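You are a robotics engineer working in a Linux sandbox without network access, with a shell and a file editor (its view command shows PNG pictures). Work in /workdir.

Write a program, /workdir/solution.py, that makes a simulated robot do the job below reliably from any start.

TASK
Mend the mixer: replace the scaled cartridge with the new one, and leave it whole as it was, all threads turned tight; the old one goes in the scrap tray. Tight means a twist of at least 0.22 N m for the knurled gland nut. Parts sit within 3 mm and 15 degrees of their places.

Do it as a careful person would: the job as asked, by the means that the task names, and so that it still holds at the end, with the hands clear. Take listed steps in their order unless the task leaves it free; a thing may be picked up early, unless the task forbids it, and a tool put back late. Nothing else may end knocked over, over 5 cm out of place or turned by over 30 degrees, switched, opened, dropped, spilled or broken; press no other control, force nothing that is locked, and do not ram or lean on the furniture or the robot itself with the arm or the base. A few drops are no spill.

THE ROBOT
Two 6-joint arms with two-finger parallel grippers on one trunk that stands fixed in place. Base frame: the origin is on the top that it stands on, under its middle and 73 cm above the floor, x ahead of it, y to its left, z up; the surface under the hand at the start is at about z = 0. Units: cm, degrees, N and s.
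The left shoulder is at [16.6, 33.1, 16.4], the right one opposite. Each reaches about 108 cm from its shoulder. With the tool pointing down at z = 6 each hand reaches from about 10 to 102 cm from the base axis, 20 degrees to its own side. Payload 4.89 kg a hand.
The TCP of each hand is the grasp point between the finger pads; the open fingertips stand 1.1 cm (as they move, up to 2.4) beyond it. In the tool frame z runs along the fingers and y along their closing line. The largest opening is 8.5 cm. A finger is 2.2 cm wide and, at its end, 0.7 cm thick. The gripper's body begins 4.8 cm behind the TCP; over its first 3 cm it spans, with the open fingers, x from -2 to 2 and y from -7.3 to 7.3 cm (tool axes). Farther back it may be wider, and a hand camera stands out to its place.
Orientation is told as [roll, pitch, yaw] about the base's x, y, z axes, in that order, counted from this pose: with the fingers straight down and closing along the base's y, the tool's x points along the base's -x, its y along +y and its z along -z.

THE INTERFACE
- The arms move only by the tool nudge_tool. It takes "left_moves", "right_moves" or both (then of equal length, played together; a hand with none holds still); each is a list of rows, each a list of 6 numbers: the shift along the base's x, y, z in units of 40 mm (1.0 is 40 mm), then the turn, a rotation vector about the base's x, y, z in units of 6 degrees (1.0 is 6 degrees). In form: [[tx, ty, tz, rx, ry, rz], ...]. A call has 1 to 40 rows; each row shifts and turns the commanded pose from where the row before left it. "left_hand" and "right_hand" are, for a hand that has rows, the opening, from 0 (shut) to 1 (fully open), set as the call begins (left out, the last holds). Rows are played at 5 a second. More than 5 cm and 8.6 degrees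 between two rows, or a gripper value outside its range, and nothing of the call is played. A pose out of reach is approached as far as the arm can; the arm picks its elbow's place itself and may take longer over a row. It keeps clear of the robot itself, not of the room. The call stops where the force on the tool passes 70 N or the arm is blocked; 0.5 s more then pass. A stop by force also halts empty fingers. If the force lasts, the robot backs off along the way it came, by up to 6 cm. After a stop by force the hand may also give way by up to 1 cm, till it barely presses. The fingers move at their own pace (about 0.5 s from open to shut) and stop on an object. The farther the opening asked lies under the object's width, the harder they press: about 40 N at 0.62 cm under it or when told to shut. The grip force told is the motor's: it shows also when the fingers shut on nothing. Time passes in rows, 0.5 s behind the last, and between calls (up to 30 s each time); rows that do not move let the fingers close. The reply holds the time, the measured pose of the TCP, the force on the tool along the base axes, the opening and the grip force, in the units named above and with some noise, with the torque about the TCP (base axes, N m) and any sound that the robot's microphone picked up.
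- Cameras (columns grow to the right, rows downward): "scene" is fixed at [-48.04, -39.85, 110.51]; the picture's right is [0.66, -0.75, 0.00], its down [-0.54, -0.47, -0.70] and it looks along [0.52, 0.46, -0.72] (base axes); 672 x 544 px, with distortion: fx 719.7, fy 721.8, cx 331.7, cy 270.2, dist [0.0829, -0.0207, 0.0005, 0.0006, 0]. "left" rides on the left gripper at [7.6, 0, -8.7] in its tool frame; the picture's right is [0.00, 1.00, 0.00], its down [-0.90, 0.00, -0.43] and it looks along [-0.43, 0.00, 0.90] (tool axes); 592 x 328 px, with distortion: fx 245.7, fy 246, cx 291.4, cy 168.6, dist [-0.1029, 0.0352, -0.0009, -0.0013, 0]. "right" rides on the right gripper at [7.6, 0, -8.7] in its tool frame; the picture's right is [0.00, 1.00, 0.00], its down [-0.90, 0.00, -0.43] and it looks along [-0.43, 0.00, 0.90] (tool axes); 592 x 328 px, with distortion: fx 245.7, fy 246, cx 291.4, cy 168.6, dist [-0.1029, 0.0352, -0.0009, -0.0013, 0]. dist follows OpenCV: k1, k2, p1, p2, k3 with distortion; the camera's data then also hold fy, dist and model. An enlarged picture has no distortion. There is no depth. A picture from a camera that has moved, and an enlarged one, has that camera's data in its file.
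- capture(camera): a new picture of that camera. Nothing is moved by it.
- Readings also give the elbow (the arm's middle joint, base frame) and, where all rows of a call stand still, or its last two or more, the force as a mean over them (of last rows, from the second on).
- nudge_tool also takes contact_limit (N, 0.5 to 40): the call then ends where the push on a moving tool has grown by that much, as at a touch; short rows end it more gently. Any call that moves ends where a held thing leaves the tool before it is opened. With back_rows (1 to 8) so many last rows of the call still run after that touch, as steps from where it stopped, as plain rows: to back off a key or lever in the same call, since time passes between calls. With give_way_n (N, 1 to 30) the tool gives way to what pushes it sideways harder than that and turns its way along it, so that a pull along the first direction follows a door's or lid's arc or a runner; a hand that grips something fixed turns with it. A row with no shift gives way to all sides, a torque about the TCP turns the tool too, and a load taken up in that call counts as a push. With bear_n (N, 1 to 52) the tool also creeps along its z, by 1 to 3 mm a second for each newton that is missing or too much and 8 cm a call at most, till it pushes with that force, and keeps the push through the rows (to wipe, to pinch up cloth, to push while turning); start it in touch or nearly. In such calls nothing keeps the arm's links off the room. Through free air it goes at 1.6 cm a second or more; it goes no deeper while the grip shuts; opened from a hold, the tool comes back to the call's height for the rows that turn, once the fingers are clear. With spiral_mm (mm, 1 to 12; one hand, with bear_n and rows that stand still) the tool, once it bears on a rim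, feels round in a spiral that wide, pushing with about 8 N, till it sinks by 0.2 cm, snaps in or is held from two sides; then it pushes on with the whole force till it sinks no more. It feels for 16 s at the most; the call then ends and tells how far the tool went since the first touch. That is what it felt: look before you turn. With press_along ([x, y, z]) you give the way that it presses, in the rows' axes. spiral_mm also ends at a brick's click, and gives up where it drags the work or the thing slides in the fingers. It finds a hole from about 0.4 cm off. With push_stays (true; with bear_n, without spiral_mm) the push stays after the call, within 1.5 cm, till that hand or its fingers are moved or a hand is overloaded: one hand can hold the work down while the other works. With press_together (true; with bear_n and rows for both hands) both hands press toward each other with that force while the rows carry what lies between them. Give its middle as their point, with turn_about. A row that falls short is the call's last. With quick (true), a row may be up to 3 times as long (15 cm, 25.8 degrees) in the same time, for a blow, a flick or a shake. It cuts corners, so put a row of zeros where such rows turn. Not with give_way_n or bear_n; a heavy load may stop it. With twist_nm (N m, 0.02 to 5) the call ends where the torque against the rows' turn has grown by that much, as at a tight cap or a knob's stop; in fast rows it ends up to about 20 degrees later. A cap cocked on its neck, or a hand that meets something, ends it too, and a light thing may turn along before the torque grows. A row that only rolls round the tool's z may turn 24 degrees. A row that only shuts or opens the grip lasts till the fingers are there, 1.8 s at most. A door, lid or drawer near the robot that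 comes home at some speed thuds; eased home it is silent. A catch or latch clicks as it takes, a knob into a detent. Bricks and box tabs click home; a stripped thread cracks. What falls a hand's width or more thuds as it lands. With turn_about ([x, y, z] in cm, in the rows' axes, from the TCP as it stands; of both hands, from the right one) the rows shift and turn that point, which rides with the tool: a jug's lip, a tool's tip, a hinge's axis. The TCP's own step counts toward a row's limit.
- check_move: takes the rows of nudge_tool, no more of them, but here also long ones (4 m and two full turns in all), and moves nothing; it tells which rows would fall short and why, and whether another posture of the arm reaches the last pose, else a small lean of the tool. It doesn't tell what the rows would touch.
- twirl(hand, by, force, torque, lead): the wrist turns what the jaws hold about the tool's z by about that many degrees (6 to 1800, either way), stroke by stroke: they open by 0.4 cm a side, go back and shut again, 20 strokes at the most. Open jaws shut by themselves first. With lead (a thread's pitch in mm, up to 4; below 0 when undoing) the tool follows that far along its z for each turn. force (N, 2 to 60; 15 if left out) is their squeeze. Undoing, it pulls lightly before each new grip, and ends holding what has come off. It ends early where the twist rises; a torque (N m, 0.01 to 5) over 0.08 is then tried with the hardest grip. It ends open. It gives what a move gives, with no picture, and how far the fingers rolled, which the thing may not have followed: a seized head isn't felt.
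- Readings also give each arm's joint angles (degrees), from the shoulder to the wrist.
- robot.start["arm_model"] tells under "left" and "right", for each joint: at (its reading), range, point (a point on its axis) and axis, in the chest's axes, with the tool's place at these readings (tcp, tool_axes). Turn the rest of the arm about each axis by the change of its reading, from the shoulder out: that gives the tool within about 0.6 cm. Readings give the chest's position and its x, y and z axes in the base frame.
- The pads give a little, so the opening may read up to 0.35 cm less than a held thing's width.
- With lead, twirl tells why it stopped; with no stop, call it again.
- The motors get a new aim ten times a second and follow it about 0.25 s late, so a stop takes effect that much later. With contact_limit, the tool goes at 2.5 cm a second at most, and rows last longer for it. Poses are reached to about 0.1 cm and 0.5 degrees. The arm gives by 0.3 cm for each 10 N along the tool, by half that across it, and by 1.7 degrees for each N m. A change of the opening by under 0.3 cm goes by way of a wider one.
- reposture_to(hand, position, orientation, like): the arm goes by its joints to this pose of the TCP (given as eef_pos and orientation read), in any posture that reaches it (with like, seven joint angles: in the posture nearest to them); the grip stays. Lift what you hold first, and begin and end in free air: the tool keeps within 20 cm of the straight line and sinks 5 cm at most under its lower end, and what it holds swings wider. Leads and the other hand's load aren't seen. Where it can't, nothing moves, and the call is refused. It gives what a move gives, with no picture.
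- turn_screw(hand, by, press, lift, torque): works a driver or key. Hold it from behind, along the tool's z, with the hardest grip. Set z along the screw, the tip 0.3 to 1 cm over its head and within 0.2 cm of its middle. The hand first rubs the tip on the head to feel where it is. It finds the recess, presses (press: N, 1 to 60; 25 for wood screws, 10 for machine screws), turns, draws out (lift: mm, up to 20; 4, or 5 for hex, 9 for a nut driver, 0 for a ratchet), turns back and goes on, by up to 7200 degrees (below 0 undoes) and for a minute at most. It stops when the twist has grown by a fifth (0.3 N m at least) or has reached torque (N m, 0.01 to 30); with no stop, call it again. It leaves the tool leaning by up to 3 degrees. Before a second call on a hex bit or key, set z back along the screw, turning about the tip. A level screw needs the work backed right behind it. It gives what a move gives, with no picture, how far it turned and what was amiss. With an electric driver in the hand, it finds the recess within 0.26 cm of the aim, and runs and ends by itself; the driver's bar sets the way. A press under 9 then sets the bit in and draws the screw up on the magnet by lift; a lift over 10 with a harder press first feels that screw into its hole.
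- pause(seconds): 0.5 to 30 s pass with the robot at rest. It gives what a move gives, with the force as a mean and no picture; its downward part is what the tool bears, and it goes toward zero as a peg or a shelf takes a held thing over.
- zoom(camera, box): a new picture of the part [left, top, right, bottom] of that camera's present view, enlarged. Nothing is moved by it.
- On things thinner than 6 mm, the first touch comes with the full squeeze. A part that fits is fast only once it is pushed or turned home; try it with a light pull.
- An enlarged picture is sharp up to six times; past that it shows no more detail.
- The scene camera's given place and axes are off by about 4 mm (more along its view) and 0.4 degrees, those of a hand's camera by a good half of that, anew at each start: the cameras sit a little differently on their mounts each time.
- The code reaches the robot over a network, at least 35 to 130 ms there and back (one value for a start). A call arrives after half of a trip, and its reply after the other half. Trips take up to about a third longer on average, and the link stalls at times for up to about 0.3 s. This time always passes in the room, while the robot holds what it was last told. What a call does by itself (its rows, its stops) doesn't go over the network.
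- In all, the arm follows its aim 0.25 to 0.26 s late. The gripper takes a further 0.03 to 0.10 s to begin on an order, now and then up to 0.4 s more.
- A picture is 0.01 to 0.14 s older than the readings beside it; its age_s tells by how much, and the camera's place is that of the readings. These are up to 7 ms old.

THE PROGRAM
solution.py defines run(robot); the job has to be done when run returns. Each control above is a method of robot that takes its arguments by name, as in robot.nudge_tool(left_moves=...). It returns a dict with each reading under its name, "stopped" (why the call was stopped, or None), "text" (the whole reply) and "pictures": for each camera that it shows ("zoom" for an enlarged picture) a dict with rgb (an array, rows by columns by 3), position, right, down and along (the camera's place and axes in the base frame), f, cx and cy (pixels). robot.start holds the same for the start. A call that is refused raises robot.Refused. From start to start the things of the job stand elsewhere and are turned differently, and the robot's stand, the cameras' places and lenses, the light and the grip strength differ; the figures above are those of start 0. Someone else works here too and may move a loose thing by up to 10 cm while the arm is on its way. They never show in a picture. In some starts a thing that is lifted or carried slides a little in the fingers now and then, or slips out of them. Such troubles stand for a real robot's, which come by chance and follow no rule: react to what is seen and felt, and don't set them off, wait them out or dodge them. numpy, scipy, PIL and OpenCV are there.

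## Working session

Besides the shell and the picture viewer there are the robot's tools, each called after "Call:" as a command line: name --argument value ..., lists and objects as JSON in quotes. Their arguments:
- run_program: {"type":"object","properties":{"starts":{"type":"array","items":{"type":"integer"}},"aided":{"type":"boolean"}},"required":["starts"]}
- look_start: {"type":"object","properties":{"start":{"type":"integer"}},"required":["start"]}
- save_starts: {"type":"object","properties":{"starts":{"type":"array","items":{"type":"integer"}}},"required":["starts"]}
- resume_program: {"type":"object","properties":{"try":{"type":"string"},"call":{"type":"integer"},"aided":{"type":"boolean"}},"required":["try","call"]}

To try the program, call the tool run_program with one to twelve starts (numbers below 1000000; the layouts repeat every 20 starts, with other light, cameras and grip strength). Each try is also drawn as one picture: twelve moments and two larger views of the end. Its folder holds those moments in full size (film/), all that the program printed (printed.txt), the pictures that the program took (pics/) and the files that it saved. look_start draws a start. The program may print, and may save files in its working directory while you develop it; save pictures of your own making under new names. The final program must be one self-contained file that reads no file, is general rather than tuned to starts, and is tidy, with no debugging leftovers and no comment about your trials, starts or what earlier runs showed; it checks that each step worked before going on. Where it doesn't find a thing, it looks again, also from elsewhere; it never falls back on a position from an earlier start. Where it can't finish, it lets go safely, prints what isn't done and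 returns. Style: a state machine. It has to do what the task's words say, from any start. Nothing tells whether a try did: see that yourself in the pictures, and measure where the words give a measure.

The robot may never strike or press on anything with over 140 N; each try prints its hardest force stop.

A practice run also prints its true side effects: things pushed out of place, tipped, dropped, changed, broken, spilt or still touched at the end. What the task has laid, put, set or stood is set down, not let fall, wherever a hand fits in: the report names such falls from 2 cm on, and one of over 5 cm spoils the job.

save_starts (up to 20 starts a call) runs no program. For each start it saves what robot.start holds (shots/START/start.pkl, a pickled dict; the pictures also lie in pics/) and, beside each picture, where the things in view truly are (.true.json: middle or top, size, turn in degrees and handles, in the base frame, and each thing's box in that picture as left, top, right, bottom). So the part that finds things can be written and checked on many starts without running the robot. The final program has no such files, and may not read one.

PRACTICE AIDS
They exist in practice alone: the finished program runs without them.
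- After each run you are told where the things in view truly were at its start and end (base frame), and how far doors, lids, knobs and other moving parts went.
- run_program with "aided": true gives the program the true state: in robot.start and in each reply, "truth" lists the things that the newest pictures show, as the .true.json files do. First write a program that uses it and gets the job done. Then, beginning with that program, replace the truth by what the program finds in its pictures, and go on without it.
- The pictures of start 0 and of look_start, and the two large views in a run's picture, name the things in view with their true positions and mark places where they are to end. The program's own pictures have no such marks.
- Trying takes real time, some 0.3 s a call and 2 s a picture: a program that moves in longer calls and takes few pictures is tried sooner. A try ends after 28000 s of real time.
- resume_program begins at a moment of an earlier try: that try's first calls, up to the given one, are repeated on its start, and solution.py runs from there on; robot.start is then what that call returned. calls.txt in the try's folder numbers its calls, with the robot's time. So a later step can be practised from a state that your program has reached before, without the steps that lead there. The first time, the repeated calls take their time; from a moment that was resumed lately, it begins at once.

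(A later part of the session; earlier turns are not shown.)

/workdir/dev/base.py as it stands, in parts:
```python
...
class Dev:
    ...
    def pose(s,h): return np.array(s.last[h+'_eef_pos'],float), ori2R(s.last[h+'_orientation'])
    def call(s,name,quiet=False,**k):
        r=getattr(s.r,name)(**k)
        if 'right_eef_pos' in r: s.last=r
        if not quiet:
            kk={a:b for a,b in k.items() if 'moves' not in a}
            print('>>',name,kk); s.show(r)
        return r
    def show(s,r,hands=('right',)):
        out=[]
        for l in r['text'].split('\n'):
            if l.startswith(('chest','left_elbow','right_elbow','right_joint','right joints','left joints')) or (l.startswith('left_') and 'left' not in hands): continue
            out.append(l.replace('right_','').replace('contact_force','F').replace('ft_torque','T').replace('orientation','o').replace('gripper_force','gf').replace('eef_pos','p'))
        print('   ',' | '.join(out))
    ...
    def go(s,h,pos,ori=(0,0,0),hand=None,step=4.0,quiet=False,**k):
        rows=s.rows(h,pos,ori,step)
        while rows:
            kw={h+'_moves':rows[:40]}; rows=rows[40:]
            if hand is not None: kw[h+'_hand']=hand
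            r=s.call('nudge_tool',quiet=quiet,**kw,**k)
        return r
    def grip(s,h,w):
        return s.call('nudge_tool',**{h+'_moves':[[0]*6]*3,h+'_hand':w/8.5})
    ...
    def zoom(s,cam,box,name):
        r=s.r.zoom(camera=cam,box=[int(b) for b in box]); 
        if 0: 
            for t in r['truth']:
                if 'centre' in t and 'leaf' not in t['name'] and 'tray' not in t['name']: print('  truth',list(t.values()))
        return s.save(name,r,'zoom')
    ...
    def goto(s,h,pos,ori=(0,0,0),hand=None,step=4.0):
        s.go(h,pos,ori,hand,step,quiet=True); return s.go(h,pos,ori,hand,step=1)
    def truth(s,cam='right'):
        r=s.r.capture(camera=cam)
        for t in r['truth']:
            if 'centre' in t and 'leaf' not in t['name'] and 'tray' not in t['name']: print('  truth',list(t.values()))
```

View /workdir/pics/a.png

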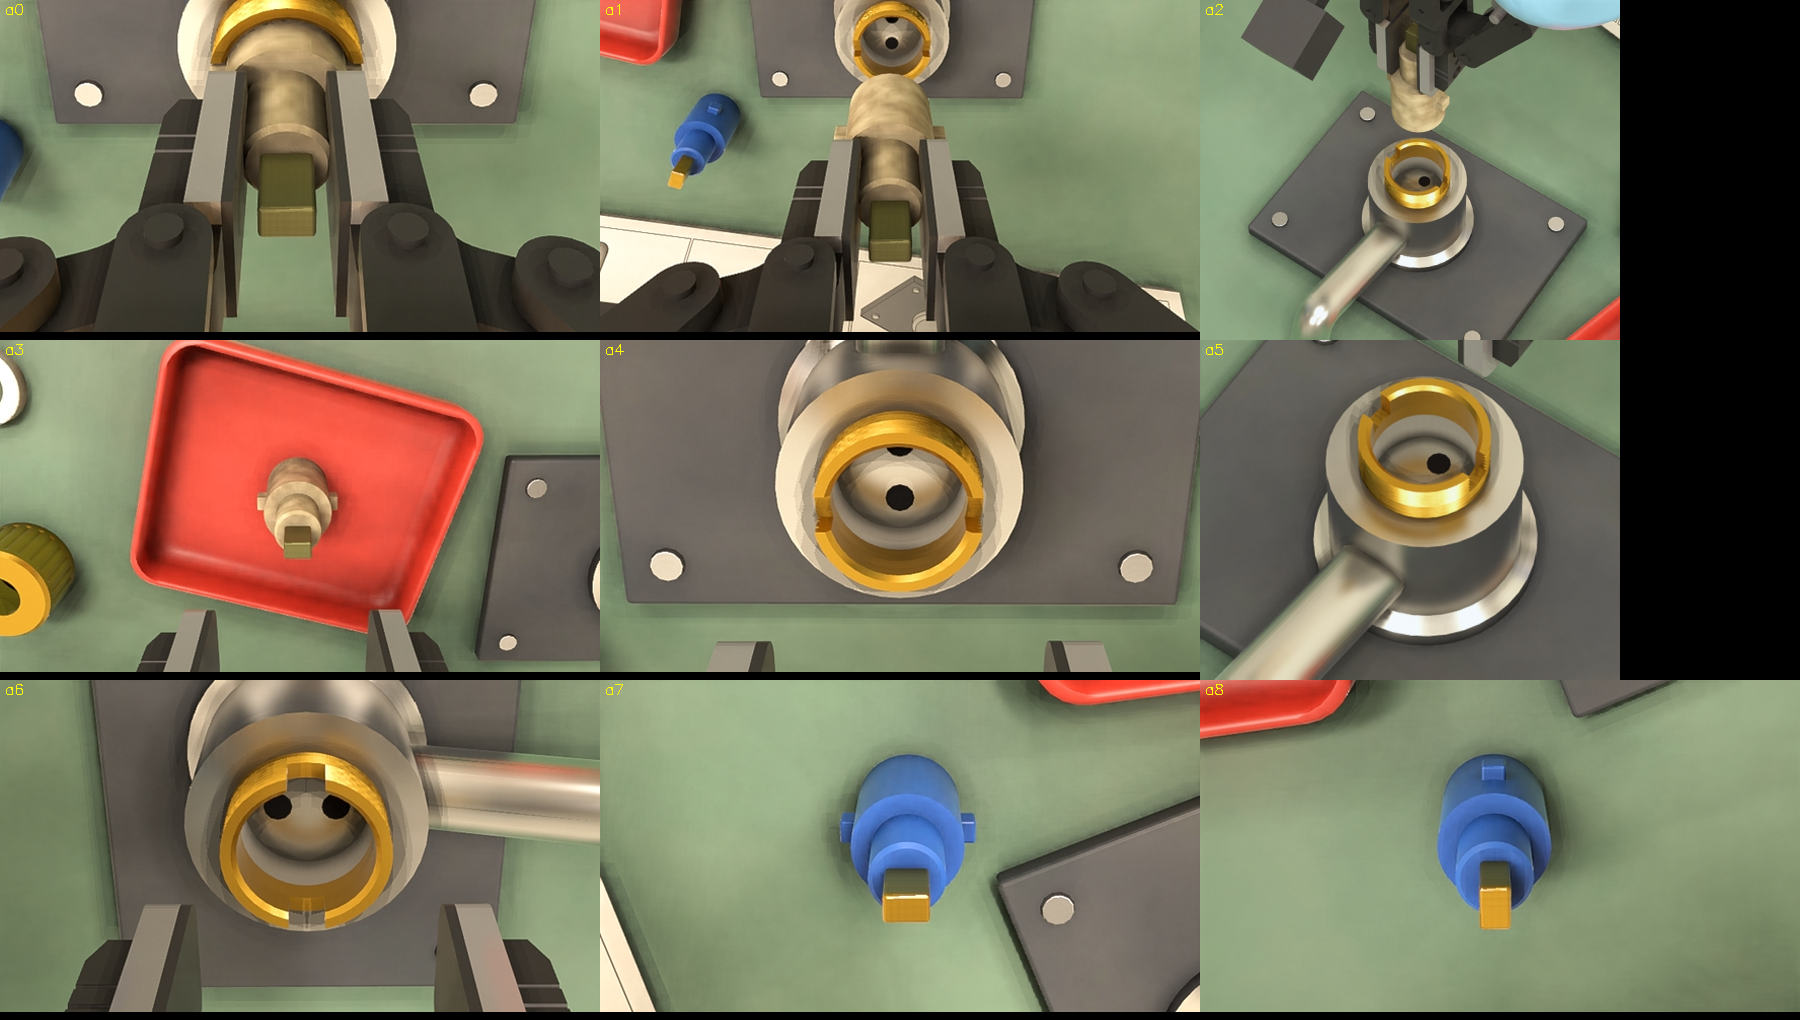

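```bash
cd /workdir; cat > dev/e8.py <<'E'
def run(robot):
    D=Dev(robot)
    D.call('pause',seconds=.5)
    h='right'
    D.truth()
    D.go(h,[30.3,0.4,14],[0,0,67],hand=.4,quiet=True)
    D.goto(h,[30.3,0.4,5.9],[0,0,67],step=1)
    D.grip(h,0)
    D.go(h,[30.3,0.4,15],[0,0,67],quiet=True)
    D.go(h,[24,10,15],[0,0,0],quiet=True)
    D.zoom(h,[200,130,390,280],'a0')
    D.truth()
    for dx,dy,yaw in [(0,0,0),(.1,0,0),(0,.1,0),(.2,0,0),(0,-.2,0),(0,0,4),(0,0,8),(0,0,15)]:
        print('TEST',dx,dy,yaw)
        D.goto(h,[24+dx,10+dy,12.8],[0,0,yaw],step=1)
        D.go(h,[24+dx,10+dy,9.5],[0,0,yaw],step=.1,contact_limit=8)
        r=robot.capture(camera=h)
        print([list(t.values()) for t in r['truth'] if t['name']=='new cartridge'])
        p,R=D.pose(h)
        D.go(h,[p[0],p[1],12.8],R,step=.5,contact_limit=25)
    for dx,dy,yaw in [(.25,0,0),(0,-.25,0)]:
        print('SPIRAL',dx,dy,yaw)
        D.goto(h,[24+dx,10+dy,12.4],[0,0,yaw],step=1)
        D.call('nudge_tool',right_moves=[[0]*6]*3,bear_n=10,spiral_mm=4)
        r=robot.capture(camera=h)
        print([list(t.values()) for t in r['truth'] if t['name']=='new cartridge'])
        p,R=D.pose(h)
        D.go(h,[p[0],p[1],12.8],R,step=.5,contact_limit=25)
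E
cat dev/base.py dev/e8.py > solution.py
```

```text
(no output)
```

Call:
resume_program --try "009_start1" --call 180 --aided true

```text
start 1: the program ran to its end; ended at 403 s after 60 calls; force stops 0; side effects: mixer cartridge is still touched; picture: runs/010_start1/film.png
truly, at the start (base frame, cm): new cartridge middle [30.3, 0.4, 3.2], turned -23.0 degrees; mixer lever middle [22.0, 10.0, 10.0], turned -90.0 degrees; chrome dome middle [24.0, 10.0, 6.9], turned -90.0 degrees; scrap tray top [20.3, -5.6, 0.4], turned -105.0 degrees; mixer leaflet middle [49.1, 6.5, 13.3], turned -100.0 degrees
truly, at the end (base frame, cm): new cartridge middle [24.1, 10.0, 10.1], turned -89.0 degrees; pressure ring middle [16.1, -17.8, 0.4], turned -90.0 degrees; mixer lever middle [31.9, -23.9, 1.1], turned -90.0 degrees; knurled gland nut middle [24.0, -17.9, 1.5], turned 90.0 degrees; chrome dome middle [34.0, -16.0, 1.9], turned -90.0 degrees; scaled cartridge middle [20.2, -5.6, 3.6], turned -90.0 degrees; scrap tray top [20.3, -5.6, 0.4], turned -105.0 degrees; scrap tray middle [20.3, -5.6, 1.3], turned -105.0 degrees; mixer leaflet middle [49.1, 6.5, 13.3], turned -100.0 degrees
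p: [23.95, 9.92, 12.8] | o: [-0.4, -0.2, 8.2] | F: [0.1, -0.1, -0.3] | T: [-0.01, 0.01, 0.02] | width: 1.59 | gf: 33.9
TEST 0 0 15
>> nudge_tool {}
    t: 374.4 | p: [24.0, 9.96, 12.89] | o: [0.0, 0.0, 14.7] | F: [-0.5, 0.1, -0.8] | T: [0.01, -0.05, 0.03] | width: 1.59 | gf: 34.1
>> nudge_tool {'contact_limit': 8}
    t: 380.5 | p: [23.94, 9.99, 10.53] | o: [0.2, 0.1, 15.0] | F: [0.1, 0.5, 1.2] | T: [-0.05, 0.0, 0.0] | width: 1.59 | gf: 33.8 | stopped in row 27 (right hand): the force on the tool changed by as much as was asked; the commanded pose now lies on the row's line, as far along as the tool got
[['new cartridge', [24.0, 10.0, 7.8], [3.1, 2.5, 6.4], -75.0, 0, [4.6, 11.1]]]
>> nudge_tool {'contact_limit': 25}
    t: 382.2 | p: [23.9, 10.1, 12.81] | o: [0.2, 0.1, 15.0] | F: [0.3, 0.1, -0.6] | T: [0.0, 0.0, 0.01] | width: 1.59 | gf: 33.5
SPIRAL 0.25 0 0
>> nudge_tool {}
    t: 384.0 | p: [24.32, 10.07, 12.39] | o: [-0.3, -0.1, 0.1] | F: [0.6, -0.1, -0.1] | T: [0.02, 0.02, 0.01] | width: 1.59 | gf: 33.8
>> nudge_tool {'bear_n': 10, 'spiral_mm': 4}
    t: 393.5 | p: [24.02, 10.04, 9.83] | o: [-0.1, 0.2, -0.5] | F: [-1.0, -0.8, 1.7] | mean force: [-0.58, -0.68, 6.39] | T: [0.0, -0.04, 0.0] | width: 1.59 | gf: 34.0 | the right tool went since the first touch: [-0.3, -0.07, -2.25] | stopped in row 3 (right hand): it sank and bears again, or is held from two sides; the commanded pose is now the measured one
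[['new cartridge', [24.0, 10.0, 7.2], [3.1, 2.5, 6.4], -90.0, 0, [4.0, 10.4]]]
>> nudge_tool {'contact_limit': 25}
    t: 395.4 | p: [24.06, 10.05, 12.86] | o: [-0.1, 0.2, -0.5] | F: [0.5, -0.3, -0.7] | T: [0.02, -0.02, 0.02] | width: 1.59 | gf: 33.5
SPIRAL 0 -0.25 0
>> nudge_tool {}
    t: 397.1 | p: [23.92, 9.75, 12.5] | o: [-0.1, 0.2, 0.0] | F: [-0.3, 0.0, -0.6] | T: [0.03, -0.05, 0.0] | width: 1.59 | gf: 34.1
>> nudge_tool {'bear_n': 10, 'spiral_mm': 4}
    t: 401.4 | p: [24.02, 9.99, 9.85] | o: [0.2, -0.1, 0.0] | F: [-0.5, 0.3, 1.7] | mean force: [0.02, 1.27, 4.06] | T: [0.01, 0.0, -0.02] | width: 1.59 | gf: 33.6 | the right tool went since the first touch: [0.03, 0.08, -2.03] | stopped in row 3 (right hand): it sank and bears again, or is held from two sides; the commanded pose is now the measured one
[['new cartridge', [24.0, 10.0, 7.2], [3.1, 2.5, 6.4], -89.0, 0, [4.0, 10.4]]]
>> nudge_tool {'contact_limit': 25}
    t: 403.4 | p: [24.05, 9.97, 12.77] | o: [0.2, -0.1, 0.0] | F: [-0.3, -0.8, 0.3] | T: [-0.02, -0.01, -0.02] | width: 1.59 | gf: 33.4
```

```bash
cd /workdir; grep -vE '>> nudge_tool ..$' runs/010_start1/printed.txt | sed 's/the force on the tool changed by as much as was asked; the commanded pose now lies on the row.s line, as far along as the tool got/CONTACT/' | grep -vE 'truth.*(lever|dome|scaled|nut|ring)'
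```

```text
>> pause {'seconds': 0.5}
    t: 296.9 | p: [30.34, 0.22, 13.93] | o: [0.1, 0.2, -23.0] | F: [0.2, -0.5, 0.3] | mean force: [-0.14, -0.05, 0.06] | T: [-0.01, 0.0, 0.02] | width: 3.55 | gf: 0.0
  truth ['new cartridge', [30.3, 0.4, 3.2], [3.1, 2.5, 6.4], -23.0, 0, [0.0, 6.4]]
    t: 303.2 | p: [30.33, 0.3, 5.9] | o: [-0.2, 0.1, 67.0] | F: [-0.6, 0.3, 0.2] | T: [-0.01, -0.02, -0.01] | width: 3.42 | gf: 0.1
>> nudge_tool {'right_hand': 0.0}
    t: 304.6 | p: [30.33, 0.3, 5.91] | o: [-0.2, 0.1, 67.0] | F: [-0.6, 0.1, 0.7] | mean force: [0.24, 0.05, 0.42] | T: [0.03, 0.03, 0.02] | width: 1.59 | gf: 33.4
  truth ['new cartridge', [24.1, 9.9, 12.2], [3.1, 2.5, 6.4], -90.0, 0, [9.0, 15.4]]
TEST 0 0 0
    t: 310.4 | p: [24.0, 10.04, 12.88] | o: [0.0, 0.2, 0.3] | F: [-0.2, 0.1, 0.4] | T: [-0.01, 0.05, 0.01] | width: 1.59 | gf: 33.4
>> nudge_tool {'contact_limit': 8}
    t: 317.9 | p: [23.97, 10.01, 9.89] | o: [0.0, 0.0, 0.0] | F: [0.2, 0.5, 0.9] | T: [-0.04, 0.02, 0.0] | width: 1.59 | gf: 33.5 | stopped in row 34 (right hand): CONTACT
[['new cartridge', [24.0, 10.0, 7.2], [3.1, 2.5, 6.4], -90.0, 0, [4.0, 10.4]]]
>> nudge_tool {'contact_limit': 25}
    t: 319.8 | p: [24.04, 10.04, 12.88] | o: [0.1, 0.0, 0.0] | F: [-0.6, 0.6, -0.1] | T: [0.02, 0.0, 0.01] | width: 1.59 | gf: 33.8
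TEST 0.1 0 0
    t: 321.4 | p: [24.11, 10.0, 12.76] | o: [0.1, 0.0, 0.0] | F: [0.9, -0.5, 0.0] | T: [0.0, 0.02, 0.0] | width: 1.59 | gf: 33.7
>> nudge_tool {'contact_limit': 8}
    t: 328.4 | p: [24.01, 10.05, 9.91] | o: [0.0, 0.3, 0.0] | F: [-0.9, 0.1, 0.1] | T: [-0.01, 0.04, -0.02] | width: 1.59 | gf: 33.9 | stopped in row 32 (right hand): CONTACT
[['new cartridge', [24.1, 10.0, 7.2], [3.1, 2.5, 6.4], -90.0, 0, [4.0, 10.4]]]
>> nudge_tool {'contact_limit': 25}
    t: 330.3 | p: [24.11, 10.1, 12.8] | o: [-0.2, -0.4, 0.0] | F: [-0.1, -1.0, -0.4] | T: [0.01, 0.01, 0.05] | width: 1.59 | gf: 33.5
TEST 0 0.1 0
    t: 331.9 | p: [23.97, 10.13, 12.76] | o: [0.2, -0.1, 0.0] | F: [0.3, 0.3, -0.3] | T: [0.02, -0.01, 0.02] | width: 1.59 | gf: 33.6
>> nudge_tool {'contact_limit': 8}
    t: 339.2 | p: [23.96, 10.04, 9.89] | o: [0.0, 0.0, 0.0] | F: [-0.5, -1.0, 0.2] | T: [-0.03, 0.0, 0.04] | width: 1.59 | gf: 33.4 | stopped in row 33 (right hand): CONTACT
[['new cartridge', [24.0, 10.0, 7.2], [3.1, 2.5, 6.4], -90.0, 0, [4.0, 10.4]]]
>> nudge_tool {'contact_limit': 25}
    t: 341.1 | p: [23.96, 10.05, 12.85] | o: [0.1, -0.1, 0.0] | F: [-0.9, 0.8, -1.0] | T: [-0.02, -0.02, 0.01] | width: 1.59 | gf: 33.6
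TEST 0.2 0 0
    t: 342.7 | p: [24.16, 10.0, 12.81] | o: [0.0, 0.0, 0.0] | F: [0.8, 0.6, -1.4] | T: [0.0, 0.02, 0.0] | width: 1.59 | gf: 33.6
>> nudge_tool {'contact_limit': 8}
    t: 345.6 | p: [24.12, 10.01, 11.99] | o: [0.1, 0.0, 0.0] | F: [-0.7, -0.4, 1.5] | T: [0.03, 0.04, 0.02] | width: 1.59 | gf: 33.7 | stopped in row 12 (right hand): CONTACT
[['new cartridge', [24.2, 10.0, 9.3], [3.1, 2.5, 6.4], -90.0, 0, [6.1, 12.5]]]
>> nudge_tool {'contact_limit': 25}
    t: 346.8 | p: [24.2, 10.06, 12.82] | o: [0.0, -0.1, 0.0] | F: [-0.7, -0.8, -1.0] | T: [0.0, 0.0, -0.03] | width: 1.59 | gf: 33.5
TEST 0 -0.2 0
    t: 348.4 | p: [23.98, 9.77, 12.8] | o: [0.0, 0.0, 0.0] | F: [0.4, -0.1, 0.0] | T: [0.03, -0.02, 0.0] | width: 1.59 | gf: 34.0
>> nudge_tool {'contact_limit': 8}
    t: 351.5 | p: [24.03, 9.92, 11.93] | o: [0.1, 0.0, 0.0] | F: [-0.8, 0.4, 0.4] | T: [0.04, 0.02, 0.01] | width: 1.59 | gf: 33.6 | stopped in row 13 (right hand): CONTACT
[['new cartridge', [24.1, 9.9, 9.2], [3.1, 2.5, 6.4], -90.0, 0, [6.0, 12.4]]]
>> nudge_tool {'contact_limit': 25}
    t: 352.6 | p: [24.09, 9.78, 12.9] | o: [0.1, -0.1, 0.0] | F: [0.4, -0.5, -1.1] | T: [-0.04, 0.0, -0.03] | width: 1.59 | gf: 33.9
TEST 0 0 4
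    t: 354.2 | p: [24.04, 10.04, 12.75] | o: [0.1, 0.0, 3.8] | F: [-0.6, 0.1, 0.7] | T: [0.01, 0.02, 0.01] | width: 1.59 | gf: 33.4
>> nudge_tool {'contact_limit': 8}
    t: 361.5 | p: [23.97, 10.06, 9.9] | o: [-0.1, 0.2, 4.0] | F: [-0.8, -0.5, 1.4] | T: [-0.06, 0.0, -0.11] | width: 1.59 | gf: 33.3 | stopped in row 33 (right hand): CONTACT
[['new cartridge', [24.0, 10.1, 7.2], [3.1, 2.5, 6.4], -86.0, 0, [4.0, 10.4]]]
>> nudge_tool {'contact_limit': 25}
    t: 363.4 | p: [24.0, 10.08, 12.86] | o: [-0.1, 0.2, 4.5] | F: [0.8, -0.3, 0.1] | T: [0.01, -0.03, -0.02] | width: 1.59 | gf: 33.5
TEST 0 0 8
    t: 365.0 | p: [23.94, 10.03, 12.75] | o: [-0.1, 0.2, 8.2] | F: [-0.4, 0.4, 0.0] | T: [0.0, 0.0, -0.01] | width: 1.59 | gf: 34.2
>> nudge_tool {'contact_limit': 8}
    t: 370.9 | p: [23.92, 9.96, 10.55] | o: [-0.4, -0.2, 8.2] | F: [0.0, -0.3, 1.2] | T: [0.05, 0.01, 0.0] | width: 1.59 | gf: 33.6 | stopped in row 26 (right hand): CONTACT
[['new cartridge', [24.0, 10.0, 7.9], [3.1, 2.5, 6.4], -82.0, 0, [4.6, 11.1]]]
>> nudge_tool {'contact_limit': 25}
    t: 372.6 | p: [23.95, 9.92, 12.8] | o: [-0.4, -0.2, 8.2] | F: [0.1, -0.1, -0.3] | T: [-0.01, 0.01, 0.02] | width: 1.59 | gf: 33.9
TEST 0 0 15
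    t: 374.4 | p: [24.0, 9.96, 12.89] | o: [0.0, 0.0, 14.7] | F: [-0.5, 0.1, -0.8] | T: [0.01, -0.05, 0.03] | width: 1.59 | gf: 34.1
>> nudge_tool {'contact_limit': 8}
    t: 380.5 | p: [23.94, 9.99, 10.53] | o: [0.2, 0.1, 15.0] | F: [0.1, 0.5, 1.2] | T: [-0.05, 0.0, 0.0] | width: 1.59 | gf: 33.8 | stopped in row 27 (right hand): CONTACT
[['new cartridge', [24.0, 10.0, 7.8], [3.1, 2.5, 6.4], -75.0, 0, [4.6, 11.1]]]
>> nudge_tool {'contact_limit': 25}
    t: 382.2 | p: [23.9, 10.1, 12.81] | o: [0.2, 0.1, 15.0] | F: [0.3, 0.1, -0.6] | T: [0.0, 0.0, 0.01] | width: 1.59 | gf: 33.5
SPIRAL 0.25 0 0
    t: 384.0 | p: [24.32, 10.07, 12.39] | o: [-0.3, -0.1, 0.1] | F: [0.6, -0.1, -0.1] | T: [0.02, 0.02, 0.01] | width: 1.59 | gf: 33.8
>> nudge_tool {'bear_n': 10, 'spiral_mm': 4}
    t: 393.5 | p: [24.02, 10.04, 9.83] | o: [-0.1, 0.2, -0.5] | F: [-1.0, -0.8, 1.7] | mean force: [-0.58, -0.68, 6.39] | T: [0.0, -0.04, 0.0] | width: 1.59 | gf: 34.0 | the right tool went since the first touch: [-0.3, -0.07, -2.25] | stopped in row 3 (right hand): it sank and bears again, or is held from two sides; the commanded pose is now the measured one
[['new cartridge', [24.0, 10.0, 7.2], [3.1, 2.5, 6.4], -90.0, 0, [4.0, 10.4]]]
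>> nudge_tool {'contact_limit': 25}
    t: 395.4 | p: [24.06, 10.05, 12.86] | o: [-0.1, 0.2, -0.5] | F: [0.5, -0.3, -0.7] | T: [0.02, -0.02, 0.02] | width: 1.59 | gf: 33.5
SPIRAL 0 -0.25 0
    t: 397.1 | p: [23.92, 9.75, 12.5] | o: [-0.1, 0.2, 0.0] | F: [-0.3, 0.0, -0.6] | T: [0.03, -0.05, 0.0] | width: 1.59 | gf: 34.1
>> nudge_tool {'bear_n': 10, 'spiral_mm': 4}
    t: 401.4 | p: [24.02, 9.99, 9.85] | o: [0.2, -0.1, 0.0] | F: [-0.5, 0.3, 1.7] | mean force: [0.02, 1.27, 4.06] | T: [0.01, 0.0, -0.02] | width: 1.59 | gf: 33.6 | the right tool went since the first touch: [0.03, 0.08, -2.03] | stopped in row 3 (right hand): it sank and bears again, or is held from two sides; the commanded pose is now the measured one
[['new cartridge', [24.0, 10.0, 7.2], [3.1, 2.5, 6.4], -89.0, 0, [4.0, 10.4]]]
>> nudge_tool {'contact_limit': 25}
    t: 403.4 | p: [24.05, 9.97, 12.77] | o: [0.2, -0.1, 0.0] | F: [-0.3, -0.8, 0.3] | T: [-0.02, -0.01, -0.02] | width: 1.59 | gf: 33.4
```

```bash
cd /workdir; sed -i "s/out.append(l.replace('right_','')/out.append(l.replace(\"the force on the tool changed by as much as was asked; the commanded pose now lies on the row's line, as far along as the tool got\",'CONTACT').replace('right_','')/" dev/base.py; cat >> dev/base.py <<'E'
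    def tr(s,name,cam='right'):
        r=s.r.capture(camera=cam)
        t=[t for t in r['truth'] if name in t['name'] and 'centre' in t]
        if not t:
            r=s.r.capture(camera='scene'); t=[t for t in r['truth'] if name in t['name'] and 'centre' in t]
        print('   TRUE',[list(x.values()) for x in t]); return t[0] if t else None
E
cat > dev/e9.py <<'E'
def run(robot):
    D=Dev(robot)
    D.call('pause',seconds=.5)
    h='right'
    D.goto(h,[24,10,12.5],step=1)
    D.call('nudge_tool',right_moves=[[0]*6]*3,bear_n=10,spiral_mm=4)
    D.grip(h,3.5)
    D.go(h,[24,10,16],quiet=True)
    D.tr('new')
    D.go(h,[16,-18,16],hand=.55,quiet=True)
    c=D.tr('ring')['centre']
    D.goto(h,[c[0],c[1],2.45],step=2)
    D.grip(h,0)
    D.go(h,[c[0],c[1],15],quiet=True)
    D.go(h,[24,10,15],quiet=True)
    D.goto(h,[24,10,13],step=1)
    D.tr('ring')
    D.go(h,[24,10,9.3],step=.15,contact_limit=5)
    D.tr('ring')
    D.grip(h,4.2)
    D.go(h,[24,10,16],quiet=True)
    D.tr('ring')
    D.go(h,[24,-18,16],hand=.7,quiet=True)
    c=D.tr('nut')['centre']
    D.goto(h,[c[0],c[1],3.2],step=2)
    D.grip(h,0)
    D.go(h,[c[0],c[1],16],quiet=True)
    D.go(h,[24,10,16],[0,0,90],quiet=True)
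    D.goto(h,[24,10,14],[0,0,180],step=1)
    D.tr('nut')
    D.go(h,[24,10,8.3],[0,0,180],step=.15,contact_limit=5)
    D.tr('nut')
    for i in range(2):
        D.call('nudge_tool',right_moves=[[0,0,0,0,0,-2.5]]*4+[[0]*6]*2,bear_n=5)
        D.tr('nut')
E
cat dev/base.py dev/e9.py > solution.py
```

```text
(no output)
```

Call:
resume_program --try "010_start1" --call 240 --aided true

```text
start 1: the program ran to its end; ended at 458 s after 38 calls; force stops 0; side effects: mixer nut is still touched; picture: runs/011_start1/film.png
truly, at the start (base frame, cm): new cartridge middle [30.3, 0.4, 3.2], turned -23.0 degrees; mixer lever middle [22.0, 10.0, 10.0], turned -90.0 degrees; chrome dome middle [24.0, 10.0, 6.9], turned -90.0 degrees; scrap tray top [20.3, -5.6, 0.4], turned -105.0 degrees; mixer leaflet middle [49.1, 6.5, 13.3], turned -100.0 degrees
truly, at the end (base frame, cm): new cartridge middle [24.0, 10.0, 7.2], turned -90.0 degrees; knurled gland nut middle [24.0, 10.0, 7.3], turned 150.0 degrees; chrome dome middle [34.0, -16.0, 1.9], turned -90.0 degrees; scaled cartridge middle [20.2, -5.6, 3.6], turned -90.0 degrees; scrap tray top [20.3, -5.6, 0.4], turned -105.0 degrees; scrap tray middle [20.3, -5.6, 1.3], turned -105.0 degrees; mixer leaflet middle [49.1, 6.5, 13.3], turned -100.0 degrees
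.6, 0.2] | mean force: [-0.16, 0.05, 0.06] | T: [-0.02, 0.01, 0.0] | width: 2.87 | gf: 33.7
>> nudge_tool {}
    t: 425.4 | p: [23.96, 10.01, 13.02] | o: [-0.2, -0.3, 0.0] | F: [0.7, -0.6, 0.2] | T: [-0.01, -0.02, 0.0] | width: 2.87 | gf: 33.8
   TRUE [['pressure ring', [23.9, 10.0, 11.0], [2.9, 2.9, 0.8], -90.0, 0, [10.6, 11.5]]]
>> nudge_tool {'contact_limit': 5}
    t: 429.2 | p: [23.93, 10.09, 11.21] | o: [-0.2, -0.3, -0.1] | F: [0.3, 1.2, -0.6] | T: [-0.03, 0.03, -0.01] | width: 2.87 | gf: 34.1 | stopped in row 15 (right hand): CONTACT
   TRUE [['pressure ring', [23.9, 10.1, 9.2], [2.9, 2.9, 0.8], -90.0, 0, [8.8, 9.6]]]
>> nudge_tool {'right_hand': 0.49411764705882355}
    t: 430.8 | p: [23.9, 10.18, 11.2] | o: [-0.2, -0.3, -0.1] | F: [-0.2, -0.2, -0.3] | mean force: [-0.06, 0.04, 0.22] | T: [0.02, -0.01, 0.01] | width: 4.19 | gf: 0.0
   TRUE [['pressure ring', [23.9, 10.0, 7.6], [2.9, 2.9, 0.8], -91.0, 0, [7.2, 8.0]]]
   TRUE [['knurled gland nut', [24.0, -17.9, 1.5], [4.0, 4.0, 3.0], 90.0, 0, [0.0, 3.0]]]
>> nudge_tool {}
    t: 436.8 | p: [24.0, -17.88, 3.18] | o: [0.0, 0.1, 0.1] | F: [0.3, 0.7, -0.4] | T: [-0.05, 0.0, -0.03] | width: 5.98 | gf: 0.1
>> nudge_tool {'right_hand': 0.0}
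    t: 438.2 | p: [24.01, -17.87, 3.19] | o: [0.0, 0.1, 0.1] | F: [-0.2, -0.6, -0.1] | mean force: [-0.32, 0.02, 0.75] | T: [-0.01, -0.01, -0.01] | width: 4.02 | gf: 33.7
>> nudge_tool {}
    t: 446.4 | p: [23.98, 9.98, 13.97] | o: [0.2, 0.0, 180.0] | F: [0.4, 0.1, -1.4] | T: [0.05, -0.03, 0.02] | width: 4.02 | gf: 33.5
   TRUE [['knurled gland nut', [24.0, 10.0, 12.3], [4.0, 4.0, 3.0], -90.0, 0, [10.8, 13.8]]]
>> nudge_tool {'contact_limit': 5}
    t: 454.2 | p: [24.0, 9.97, 9.06] | o: [-0.2, -0.2, 180.0] | F: [0.7, -0.6, 1.1] | T: [0.0, -0.02, -0.01] | width: 4.02 | gf: 33.0 | stopped in row 35 (right hand): CONTACT
   TRUE [['knurled gland nut', [24.0, 10.0, 7.4], [4.0, 4.0, 3.0], -90.0, 0, [5.8, 8.9]]]
>> nudge_tool {'bear_n': 5}
    t: 456.1 | p: [23.98, 9.96, 9.03] | o: [-0.2, -0.1, 119.8] | F: [1.4, -3.2, 2.9] | mean force: [1.07, -3.55, 3.64] | T: [0.03, -0.01, 0.06] | width: 4.02 | gf: 33.7
   TRUE [['knurled gland nut', [24.0, 10.0, 7.3], [4.0, 4.0, 3.0], -150.0, 0, [5.8, 8.8]]]
>> nudge_tool {'bear_n': 5}
    t: 458.0 | p: [23.96, 9.97, 9.01] | o: [-0.2, -0.1, 59.9] | F: [0.1, -0.1, 2.4] | mean force: [-0.9, -0.28, 3.54] | T: [-0.02, 0.02, 0.04] | width: 4.02 | gf: 32.9
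   TRUE [['knurled gland nut', [24.0, 10.0, 7.3], [4.0, 4.0, 3.0], 150.0, 0, [5.8, 8.8]]]
```

```bash
cd /workdir; grep -vE '>> nudge_tool ..$' runs/011_start1/printed.txt; tail -12 runs/011_start1/calls.txt
```

```text
>> pause {'seconds': 0.5}
    t: 402.0 | p: [24.02, 10.05, 12.78] | o: [0.2, 0.9, 0.2] | F: [0.2, 0.1, -0.5] | mean force: [-0.05, -0.17, -0.25] | T: [0.01, -0.02, 0.01] | width: 1.6 | gf: 33.5
    t: 403.6 | p: [24.05, 9.98, 12.46] | o: [-0.4, -0.1, -0.3] | F: [-0.5, -0.3, 0.6] | T: [-0.02, -0.03, 0.04] | width: 1.6 | gf: 34.1
>> nudge_tool {'bear_n': 10, 'spiral_mm': 4}
    t: 410.9 | p: [23.94, 9.83, 9.91] | o: [1.4, -0.5, 0.4] | F: [0.3, 0.1, 0.3] | mean force: [-0.71, -0.16, 5.16] | T: [0.02, 0.01, -0.01] | width: 1.6 | gf: 33.6 | the right tool went since the first touch: [-0.04, -0.18, 0.02] | stopped in row 3 (right hand): it sank and bears again, or is held from two sides; the commanded pose is now the measured one
>> nudge_tool {'right_hand': 0.4117647058823529}
    t: 412.3 | p: [23.94, 9.83, 9.9] | o: [1.4, -0.5, 0.4] | F: [0.2, 0.8, 0.3] | mean force: [-0.04, 0.3, 0.21] | T: [0.02, -0.01, -0.03] | width: 3.56 | gf: 0.1
   TRUE [['new cartridge', [24.0, 10.0, 7.2], [3.1, 2.5, 6.4], -90.0, 0, [4.0, 10.4]]]
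   TRUE [['pressure ring', [16.1, -17.8, 0.4], [2.9, 2.9, 0.8], -90.0, 0, [0.0, 0.8]]]
    t: 418.6 | p: [16.15, -17.76, 2.41] | o: [0.0, 0.2, 0.4] | F: [-0.7, 0.6, 0.5] | T: [-0.03, 0.02, 0.03] | width: 4.67 | gf: 0.1
>> nudge_tool {'right_hand': 0.0}
    t: 420.0 | p: [16.14, -17.76, 2.41] | o: [0.0, 0.2, 0.4] | F: [0.4, 0.6, 0.2] | mean force: [-0.16, 0.05, 0.06] | T: [-0.02, 0.01, 0.0] | width: 2.87 | gf: 33.7
    t: 425.4 | p: [23.96, 10.01, 13.02] | o: [-0.2, -0.3, 0.0] | F: [0.7, -0.6, 0.2] | T: [-0.01, -0.02, 0.0] | width: 2.87 | gf: 33.8
   TRUE [['pressure ring', [23.9, 10.0, 11.0], [2.9, 2.9, 0.8], -90.0, 0, [10.6, 11.5]]]
>> nudge_tool {'contact_limit': 5}
    t: 429.2 | p: [23.93, 10.09, 11.21] | o: [-0.2, -0.3, -0.1] | F: [0.3, 1.2, -0.6] | T: [-0.03, 0.03, -0.01] | width: 2.87 | gf: 34.1 | stopped in row 15 (right hand): CONTACT
   TRUE [['pressure ring', [23.9, 10.1, 9.2], [2.9, 2.9, 0.8], -90.0, 0, [8.8, 9.6]]]
>> nudge_tool {'right_hand': 0.49411764705882355}
    t: 430.8 | p: [23.9, 10.18, 11.2] | o: [-0.2, -0.3, -0.1] | F: [-0.2, -0.2, -0.3] | mean force: [-0.06, 0.04, 0.22] | T: [0.02, -0.01, 0.01] | width: 4.19 | gf: 0.0
   TRUE [['pressure ring', [23.9, 10.0, 7.6], [2.9, 2.9, 0.8], -91.0, 0, [7.2, 8.0]]]
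   TRUE [['knurled gland nut', [24.0, -17.9, 1.5], [4.0, 4.0, 3.0], 90.0, 0, [0.0, 3.0]]]
    t: 436.8 | p: [24.0, -17.88, 3.18] | o: [0.0, 0.1, 0.1] | F: [0.3, 0.7, -0.4] | T: [-0.05, 0.0, -0.03] | width: 5.98 | gf: 0.1
>> nudge_tool {'right_hand': 0.0}
    t: 438.2 | p: [24.01, -17.87, 3.19] | o: [0.0, 0.1, 0.1] | F: [-0.2, -0.6, -0.1] | mean force: [-0.32, 0.02, 0.75] | T: [-0.01, -0.01, -0.01] | width: 4.02 | gf: 33.7
    t: 446.4 | p: [23.98, 9.98, 13.97] | o: [0.2, 0.0, 180.0] | F: [0.4, 0.1, -1.4] | T: [0.05, -0.03, 0.02] | width: 4.02 | gf: 33.5
   TRUE [['knurled gland nut', [24.0, 10.0, 12.3], [4.0, 4.0, 3.0], -90.0, 0, [10.8, 13.8]]]
>> nudge_tool {'contact_limit': 5}
    t: 454.2 | p: [24.0, 9.97, 9.06] | o: [-0.2, -0.2, 180.0] | F: [0.7, -0.6, 1.1] | T: [0.0, -0.02, -0.01] | width: 4.02 | gf: 33.0 | stopped in row 35 (right hand): CONTACT
   TRUE [['knurled gland nut', [24.0, 10.0, 7.4], [4.0, 4.0, 3.0], -90.0, 0, [5.8, 8.9]]]
>> nudge_tool {'bear_n': 5}
    t: 456.1 | p: [23.98, 9.96, 9.03] | o: [-0.2, -0.1, 119.8] | F: [1.4, -3.2, 2.9] | mean force: [1.07, -3.55, 3.64] | T: [0.03, -0.01, 0.06] | width: 4.02 | gf: 33.7
   TRUE [['knurled gland nut', [24.0, 10.0, 7.3], [4.0, 4.0, 3.0], -150.0, 0, [5.8, 8.8]]]
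>> nudge_tool {'bear_n': 5}
    t: 458.0 | p: [23.96, 9.97, 9.01] | o: [-0.2, -0.1, 59.9] | F: [0.1, -0.1, 2.4] | mean force: [-0.9, -0.28, 3.54] | T: [-0.02, 0.02, 0.04] | width: 4.02 | gf: 32.9
   TRUE [['knurled gland nut', [24.0, 10.0, 7.3], [4.0, 4.0, 3.0], 150.0, 0, [5.8, 8.8]]]
267 438.2 s nudge_tool
268 439.6 s nudge_tool
269 442.6 s nudge_tool
270 445.6 s nudge_tool
271 446.4 s nudge_tool
272 446.5 s capture
273 454.2 s nudge_tool
274 454.2 s capture
275 456.1 s nudge_tool
276 456.1 s capture
277 458.0 s nudge_tool
278 458.1 s capture
```

```bash
cd /workdir; cat > dev/e10.py <<'E'
def run(robot):
    D=Dev(robot)
    D.call('pause',seconds=.5)
    h='right'
    D.tr('nut')
    r=D.call('twirl',hand=h,by=720,force=20,lead=1.5,torque=.3)
    D.tr('nut')
    done=False
    for k in range(4):
        D.grip(h,5.5)
        p,R=D.pose(h)
        y=D.last['right_orientation'][2]
        if y<-100: y+=360
        n=int(np.ceil(abs(170-y)/20))
        D.call('nudge_tool',right_moves=[[0,0,0,0,0,(170-y)/n/6]]*n,quiet=True)
        D.goto(h,[24,10,p[2]],[0,0,170])
        D.grip(h,0)
        for i in range(8):
            r=D.call('nudge_tool',right_moves=[[0,0,-.15*30/360/6/4,0,0,-5/6]]*6+[[0]*6]*2,twist_nm=.2)
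            if r['stopped'] or abs(r['right_ft_torque'][2])>.15: done=True;break
        D.tr('nut')
        if done: break
    for i in range(8):
        r=D.call('nudge_tool',right_moves=[[0,0,0,0,0,-2/6]]+[[0]*6]*2)
        D.tr('nut')
        if abs(r['right_ft_torque'][2])>.55: break
    D.grip(h,6)
    D.tr('nut')
E
cat dev/base.py dev/e10.py > solution.py
```

```text
(no output)
```

Call:
resume_program --try "011_start1" --call 278 --aided true

```text
start 1: the program ran to its end; ended at 555 s after 43 calls; force stops 0; side effects: none; picture: runs/012_start1/film.png
truly, at the start (base frame, cm): new cartridge middle [30.3, 0.4, 3.2], turned -23.0 degrees; mixer lever middle [22.0, 10.0, 10.0], turned -90.0 degrees; chrome dome middle [24.0, 10.0, 6.9], turned -90.0 degrees; scrap tray top [20.3, -5.6, 0.4], turned -105.0 degrees; mixer leaflet middle [49.1, 6.5, 13.3], turned -100.0 degrees
truly, at the end (base frame, cm): new cartridge middle [24.0, 10.0, 7.2], turned -90.0 degrees; knurled gland nut middle [24.0, 10.0, 6.9], turned -102.0 degrees; chrome dome middle [34.0, -16.0, 1.9], turned -90.0 degrees; scaled cartridge middle [20.2, -5.6, 3.6], turned -90.0 degrees; scrap tray top [20.3, -5.6, 0.4], turned -105.0 degrees; scrap tray middle [20.3, -5.6, 1.3], turned -105.0 degrees; mixer leaflet middle [49.1, 6.5, 13.3], turned -100.0 degrees
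tool {}
    t: 544.3 | p: [24.03, 9.98, 8.79] | o: [0.0, -0.1, 166.5] | F: [0.5, 1.9, 0.0] | mean force: [0.44, -0.14, 0.6] | T: [-0.34, 0.08, 0.19] | width: 4.1 | gf: 33.7
   TRUE [['knurled gland nut', [24.0, 10.0, 6.9], [4.0, 4.0, 3.0], -95.0, 0, [5.4, 8.4]]]
>> nudge_tool {}
    t: 545.6 | p: [24.03, 9.98, 8.79] | o: [0.0, -0.1, 164.4] | F: [1.0, 1.5, 0.1] | mean force: [0.31, -0.01, 0.62] | T: [0.27, -0.16, 0.25] | width: 4.1 | gf: 33.4
   TRUE [['knurled gland nut', [24.0, 10.0, 6.9], [4.0, 4.0, 3.0], -97.0, 0, [5.4, 8.4]]]
>> nudge_tool {}
    t: 546.9 | p: [24.03, 9.98, 8.79] | o: [0.0, -0.1, 162.5] | F: [0.1, -0.8, -0.9] | mean force: [0.24, 0.28, 0.39] | T: [0.25, -0.14, 0.25] | width: 4.1 | gf: 33.7
   TRUE [['knurled gland nut', [24.0, 10.0, 6.9], [4.0, 4.0, 3.0], -99.0, 0, [5.4, 8.4]]]
>> nudge_tool {}
    t: 548.2 | p: [24.02, 9.98, 8.79] | o: [0.0, -0.1, 160.7] | F: [-0.2, 0.7, 0.5] | mean force: [0.29, -0.37, 0.58] | T: [-0.3, 0.16, 0.28] | width: 4.1 | gf: 34.1
   TRUE [['knurled gland nut', [24.0, 10.0, 6.9], [4.0, 4.0, 3.0], -101.0, 0, [5.4, 8.4]]]
>> nudge_tool {}
    t: 549.5 | p: [24.02, 9.98, 8.78] | o: [0.0, -0.1, 158.6] | F: [-0.6, -2.2, 2.5] | mean force: [-0.21, -0.14, 0.24] | T: [0.13, -0.06, 0.37] | width: 4.1 | gf: 34.1
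   TRUE [['knurled gland nut', [24.0, 10.0, 6.9], [4.0, 4.0, 3.0], -102.0, 0, [5.4, 8.4]]]
>> nudge_tool {}
    t: 550.8 | p: [24.02, 9.98, 8.78] | o: [0.1, -0.2, 156.6] | F: [-3.4, -3.7, 1.4] | mean force: [-1.64, -1.95, 0.71] | T: [0.08, -0.05, 0.32] | width: 4.1 | gf: 34.4
   TRUE [['knurled gland nut', [24.0, 10.0, 6.9], [4.0, 4.0, 3.0], -102.0, 0, [5.4, 8.4]]]
>> nudge_tool {}
    t: 552.1 | p: [24.04, 9.97, 8.77] | o: [0.1, -0.3, 154.5] | F: [-3.1, -3.4, -0.1] | mean force: [-1.68, -2.89, 0.59] | T: [0.22, -0.15, 0.24] | width: 4.1 | gf: 34.1
   TRUE [['knurled gland nut', [24.0, 10.0, 6.9], [4.0, 4.0, 3.0], -102.0, 0, [5.4, 8.4]]]
>> nudge_tool {}
    t: 553.4 | p: [24.04, 9.96, 8.77] | o: [0.1, -0.3, 152.7] | F: [-0.5, 0.1, -0.3] | mean force: [0.1, -0.57, 0.03] | T: [0.25, -0.15, 0.24] | width: 4.1 | gf: 33.2
   TRUE [['knurled gland nut', [24.0, 10.0, 6.9], [4.0, 4.0, 3.0], -102.0, 0, [5.4, 8.4]]]
>> nudge_tool {'right_hand': 0.7058823529411765}
    t: 554.9 | p: [24.04, 9.96, 8.76] | o: [0.1, -0.3, 152.1] | F: [-0.2, -0.4, -0.2] | mean force: [0.14, -0.02, -0.26] | T: [-0.01, 0.0, 0.02] | width: 6.01 | gf: 0.1
   TRUE [['knurled gland nut', [24.0, 10.0, 6.9], [4.0, 4.0, 3.0], -102.0, 0, [5.4, 8.4]]]
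```

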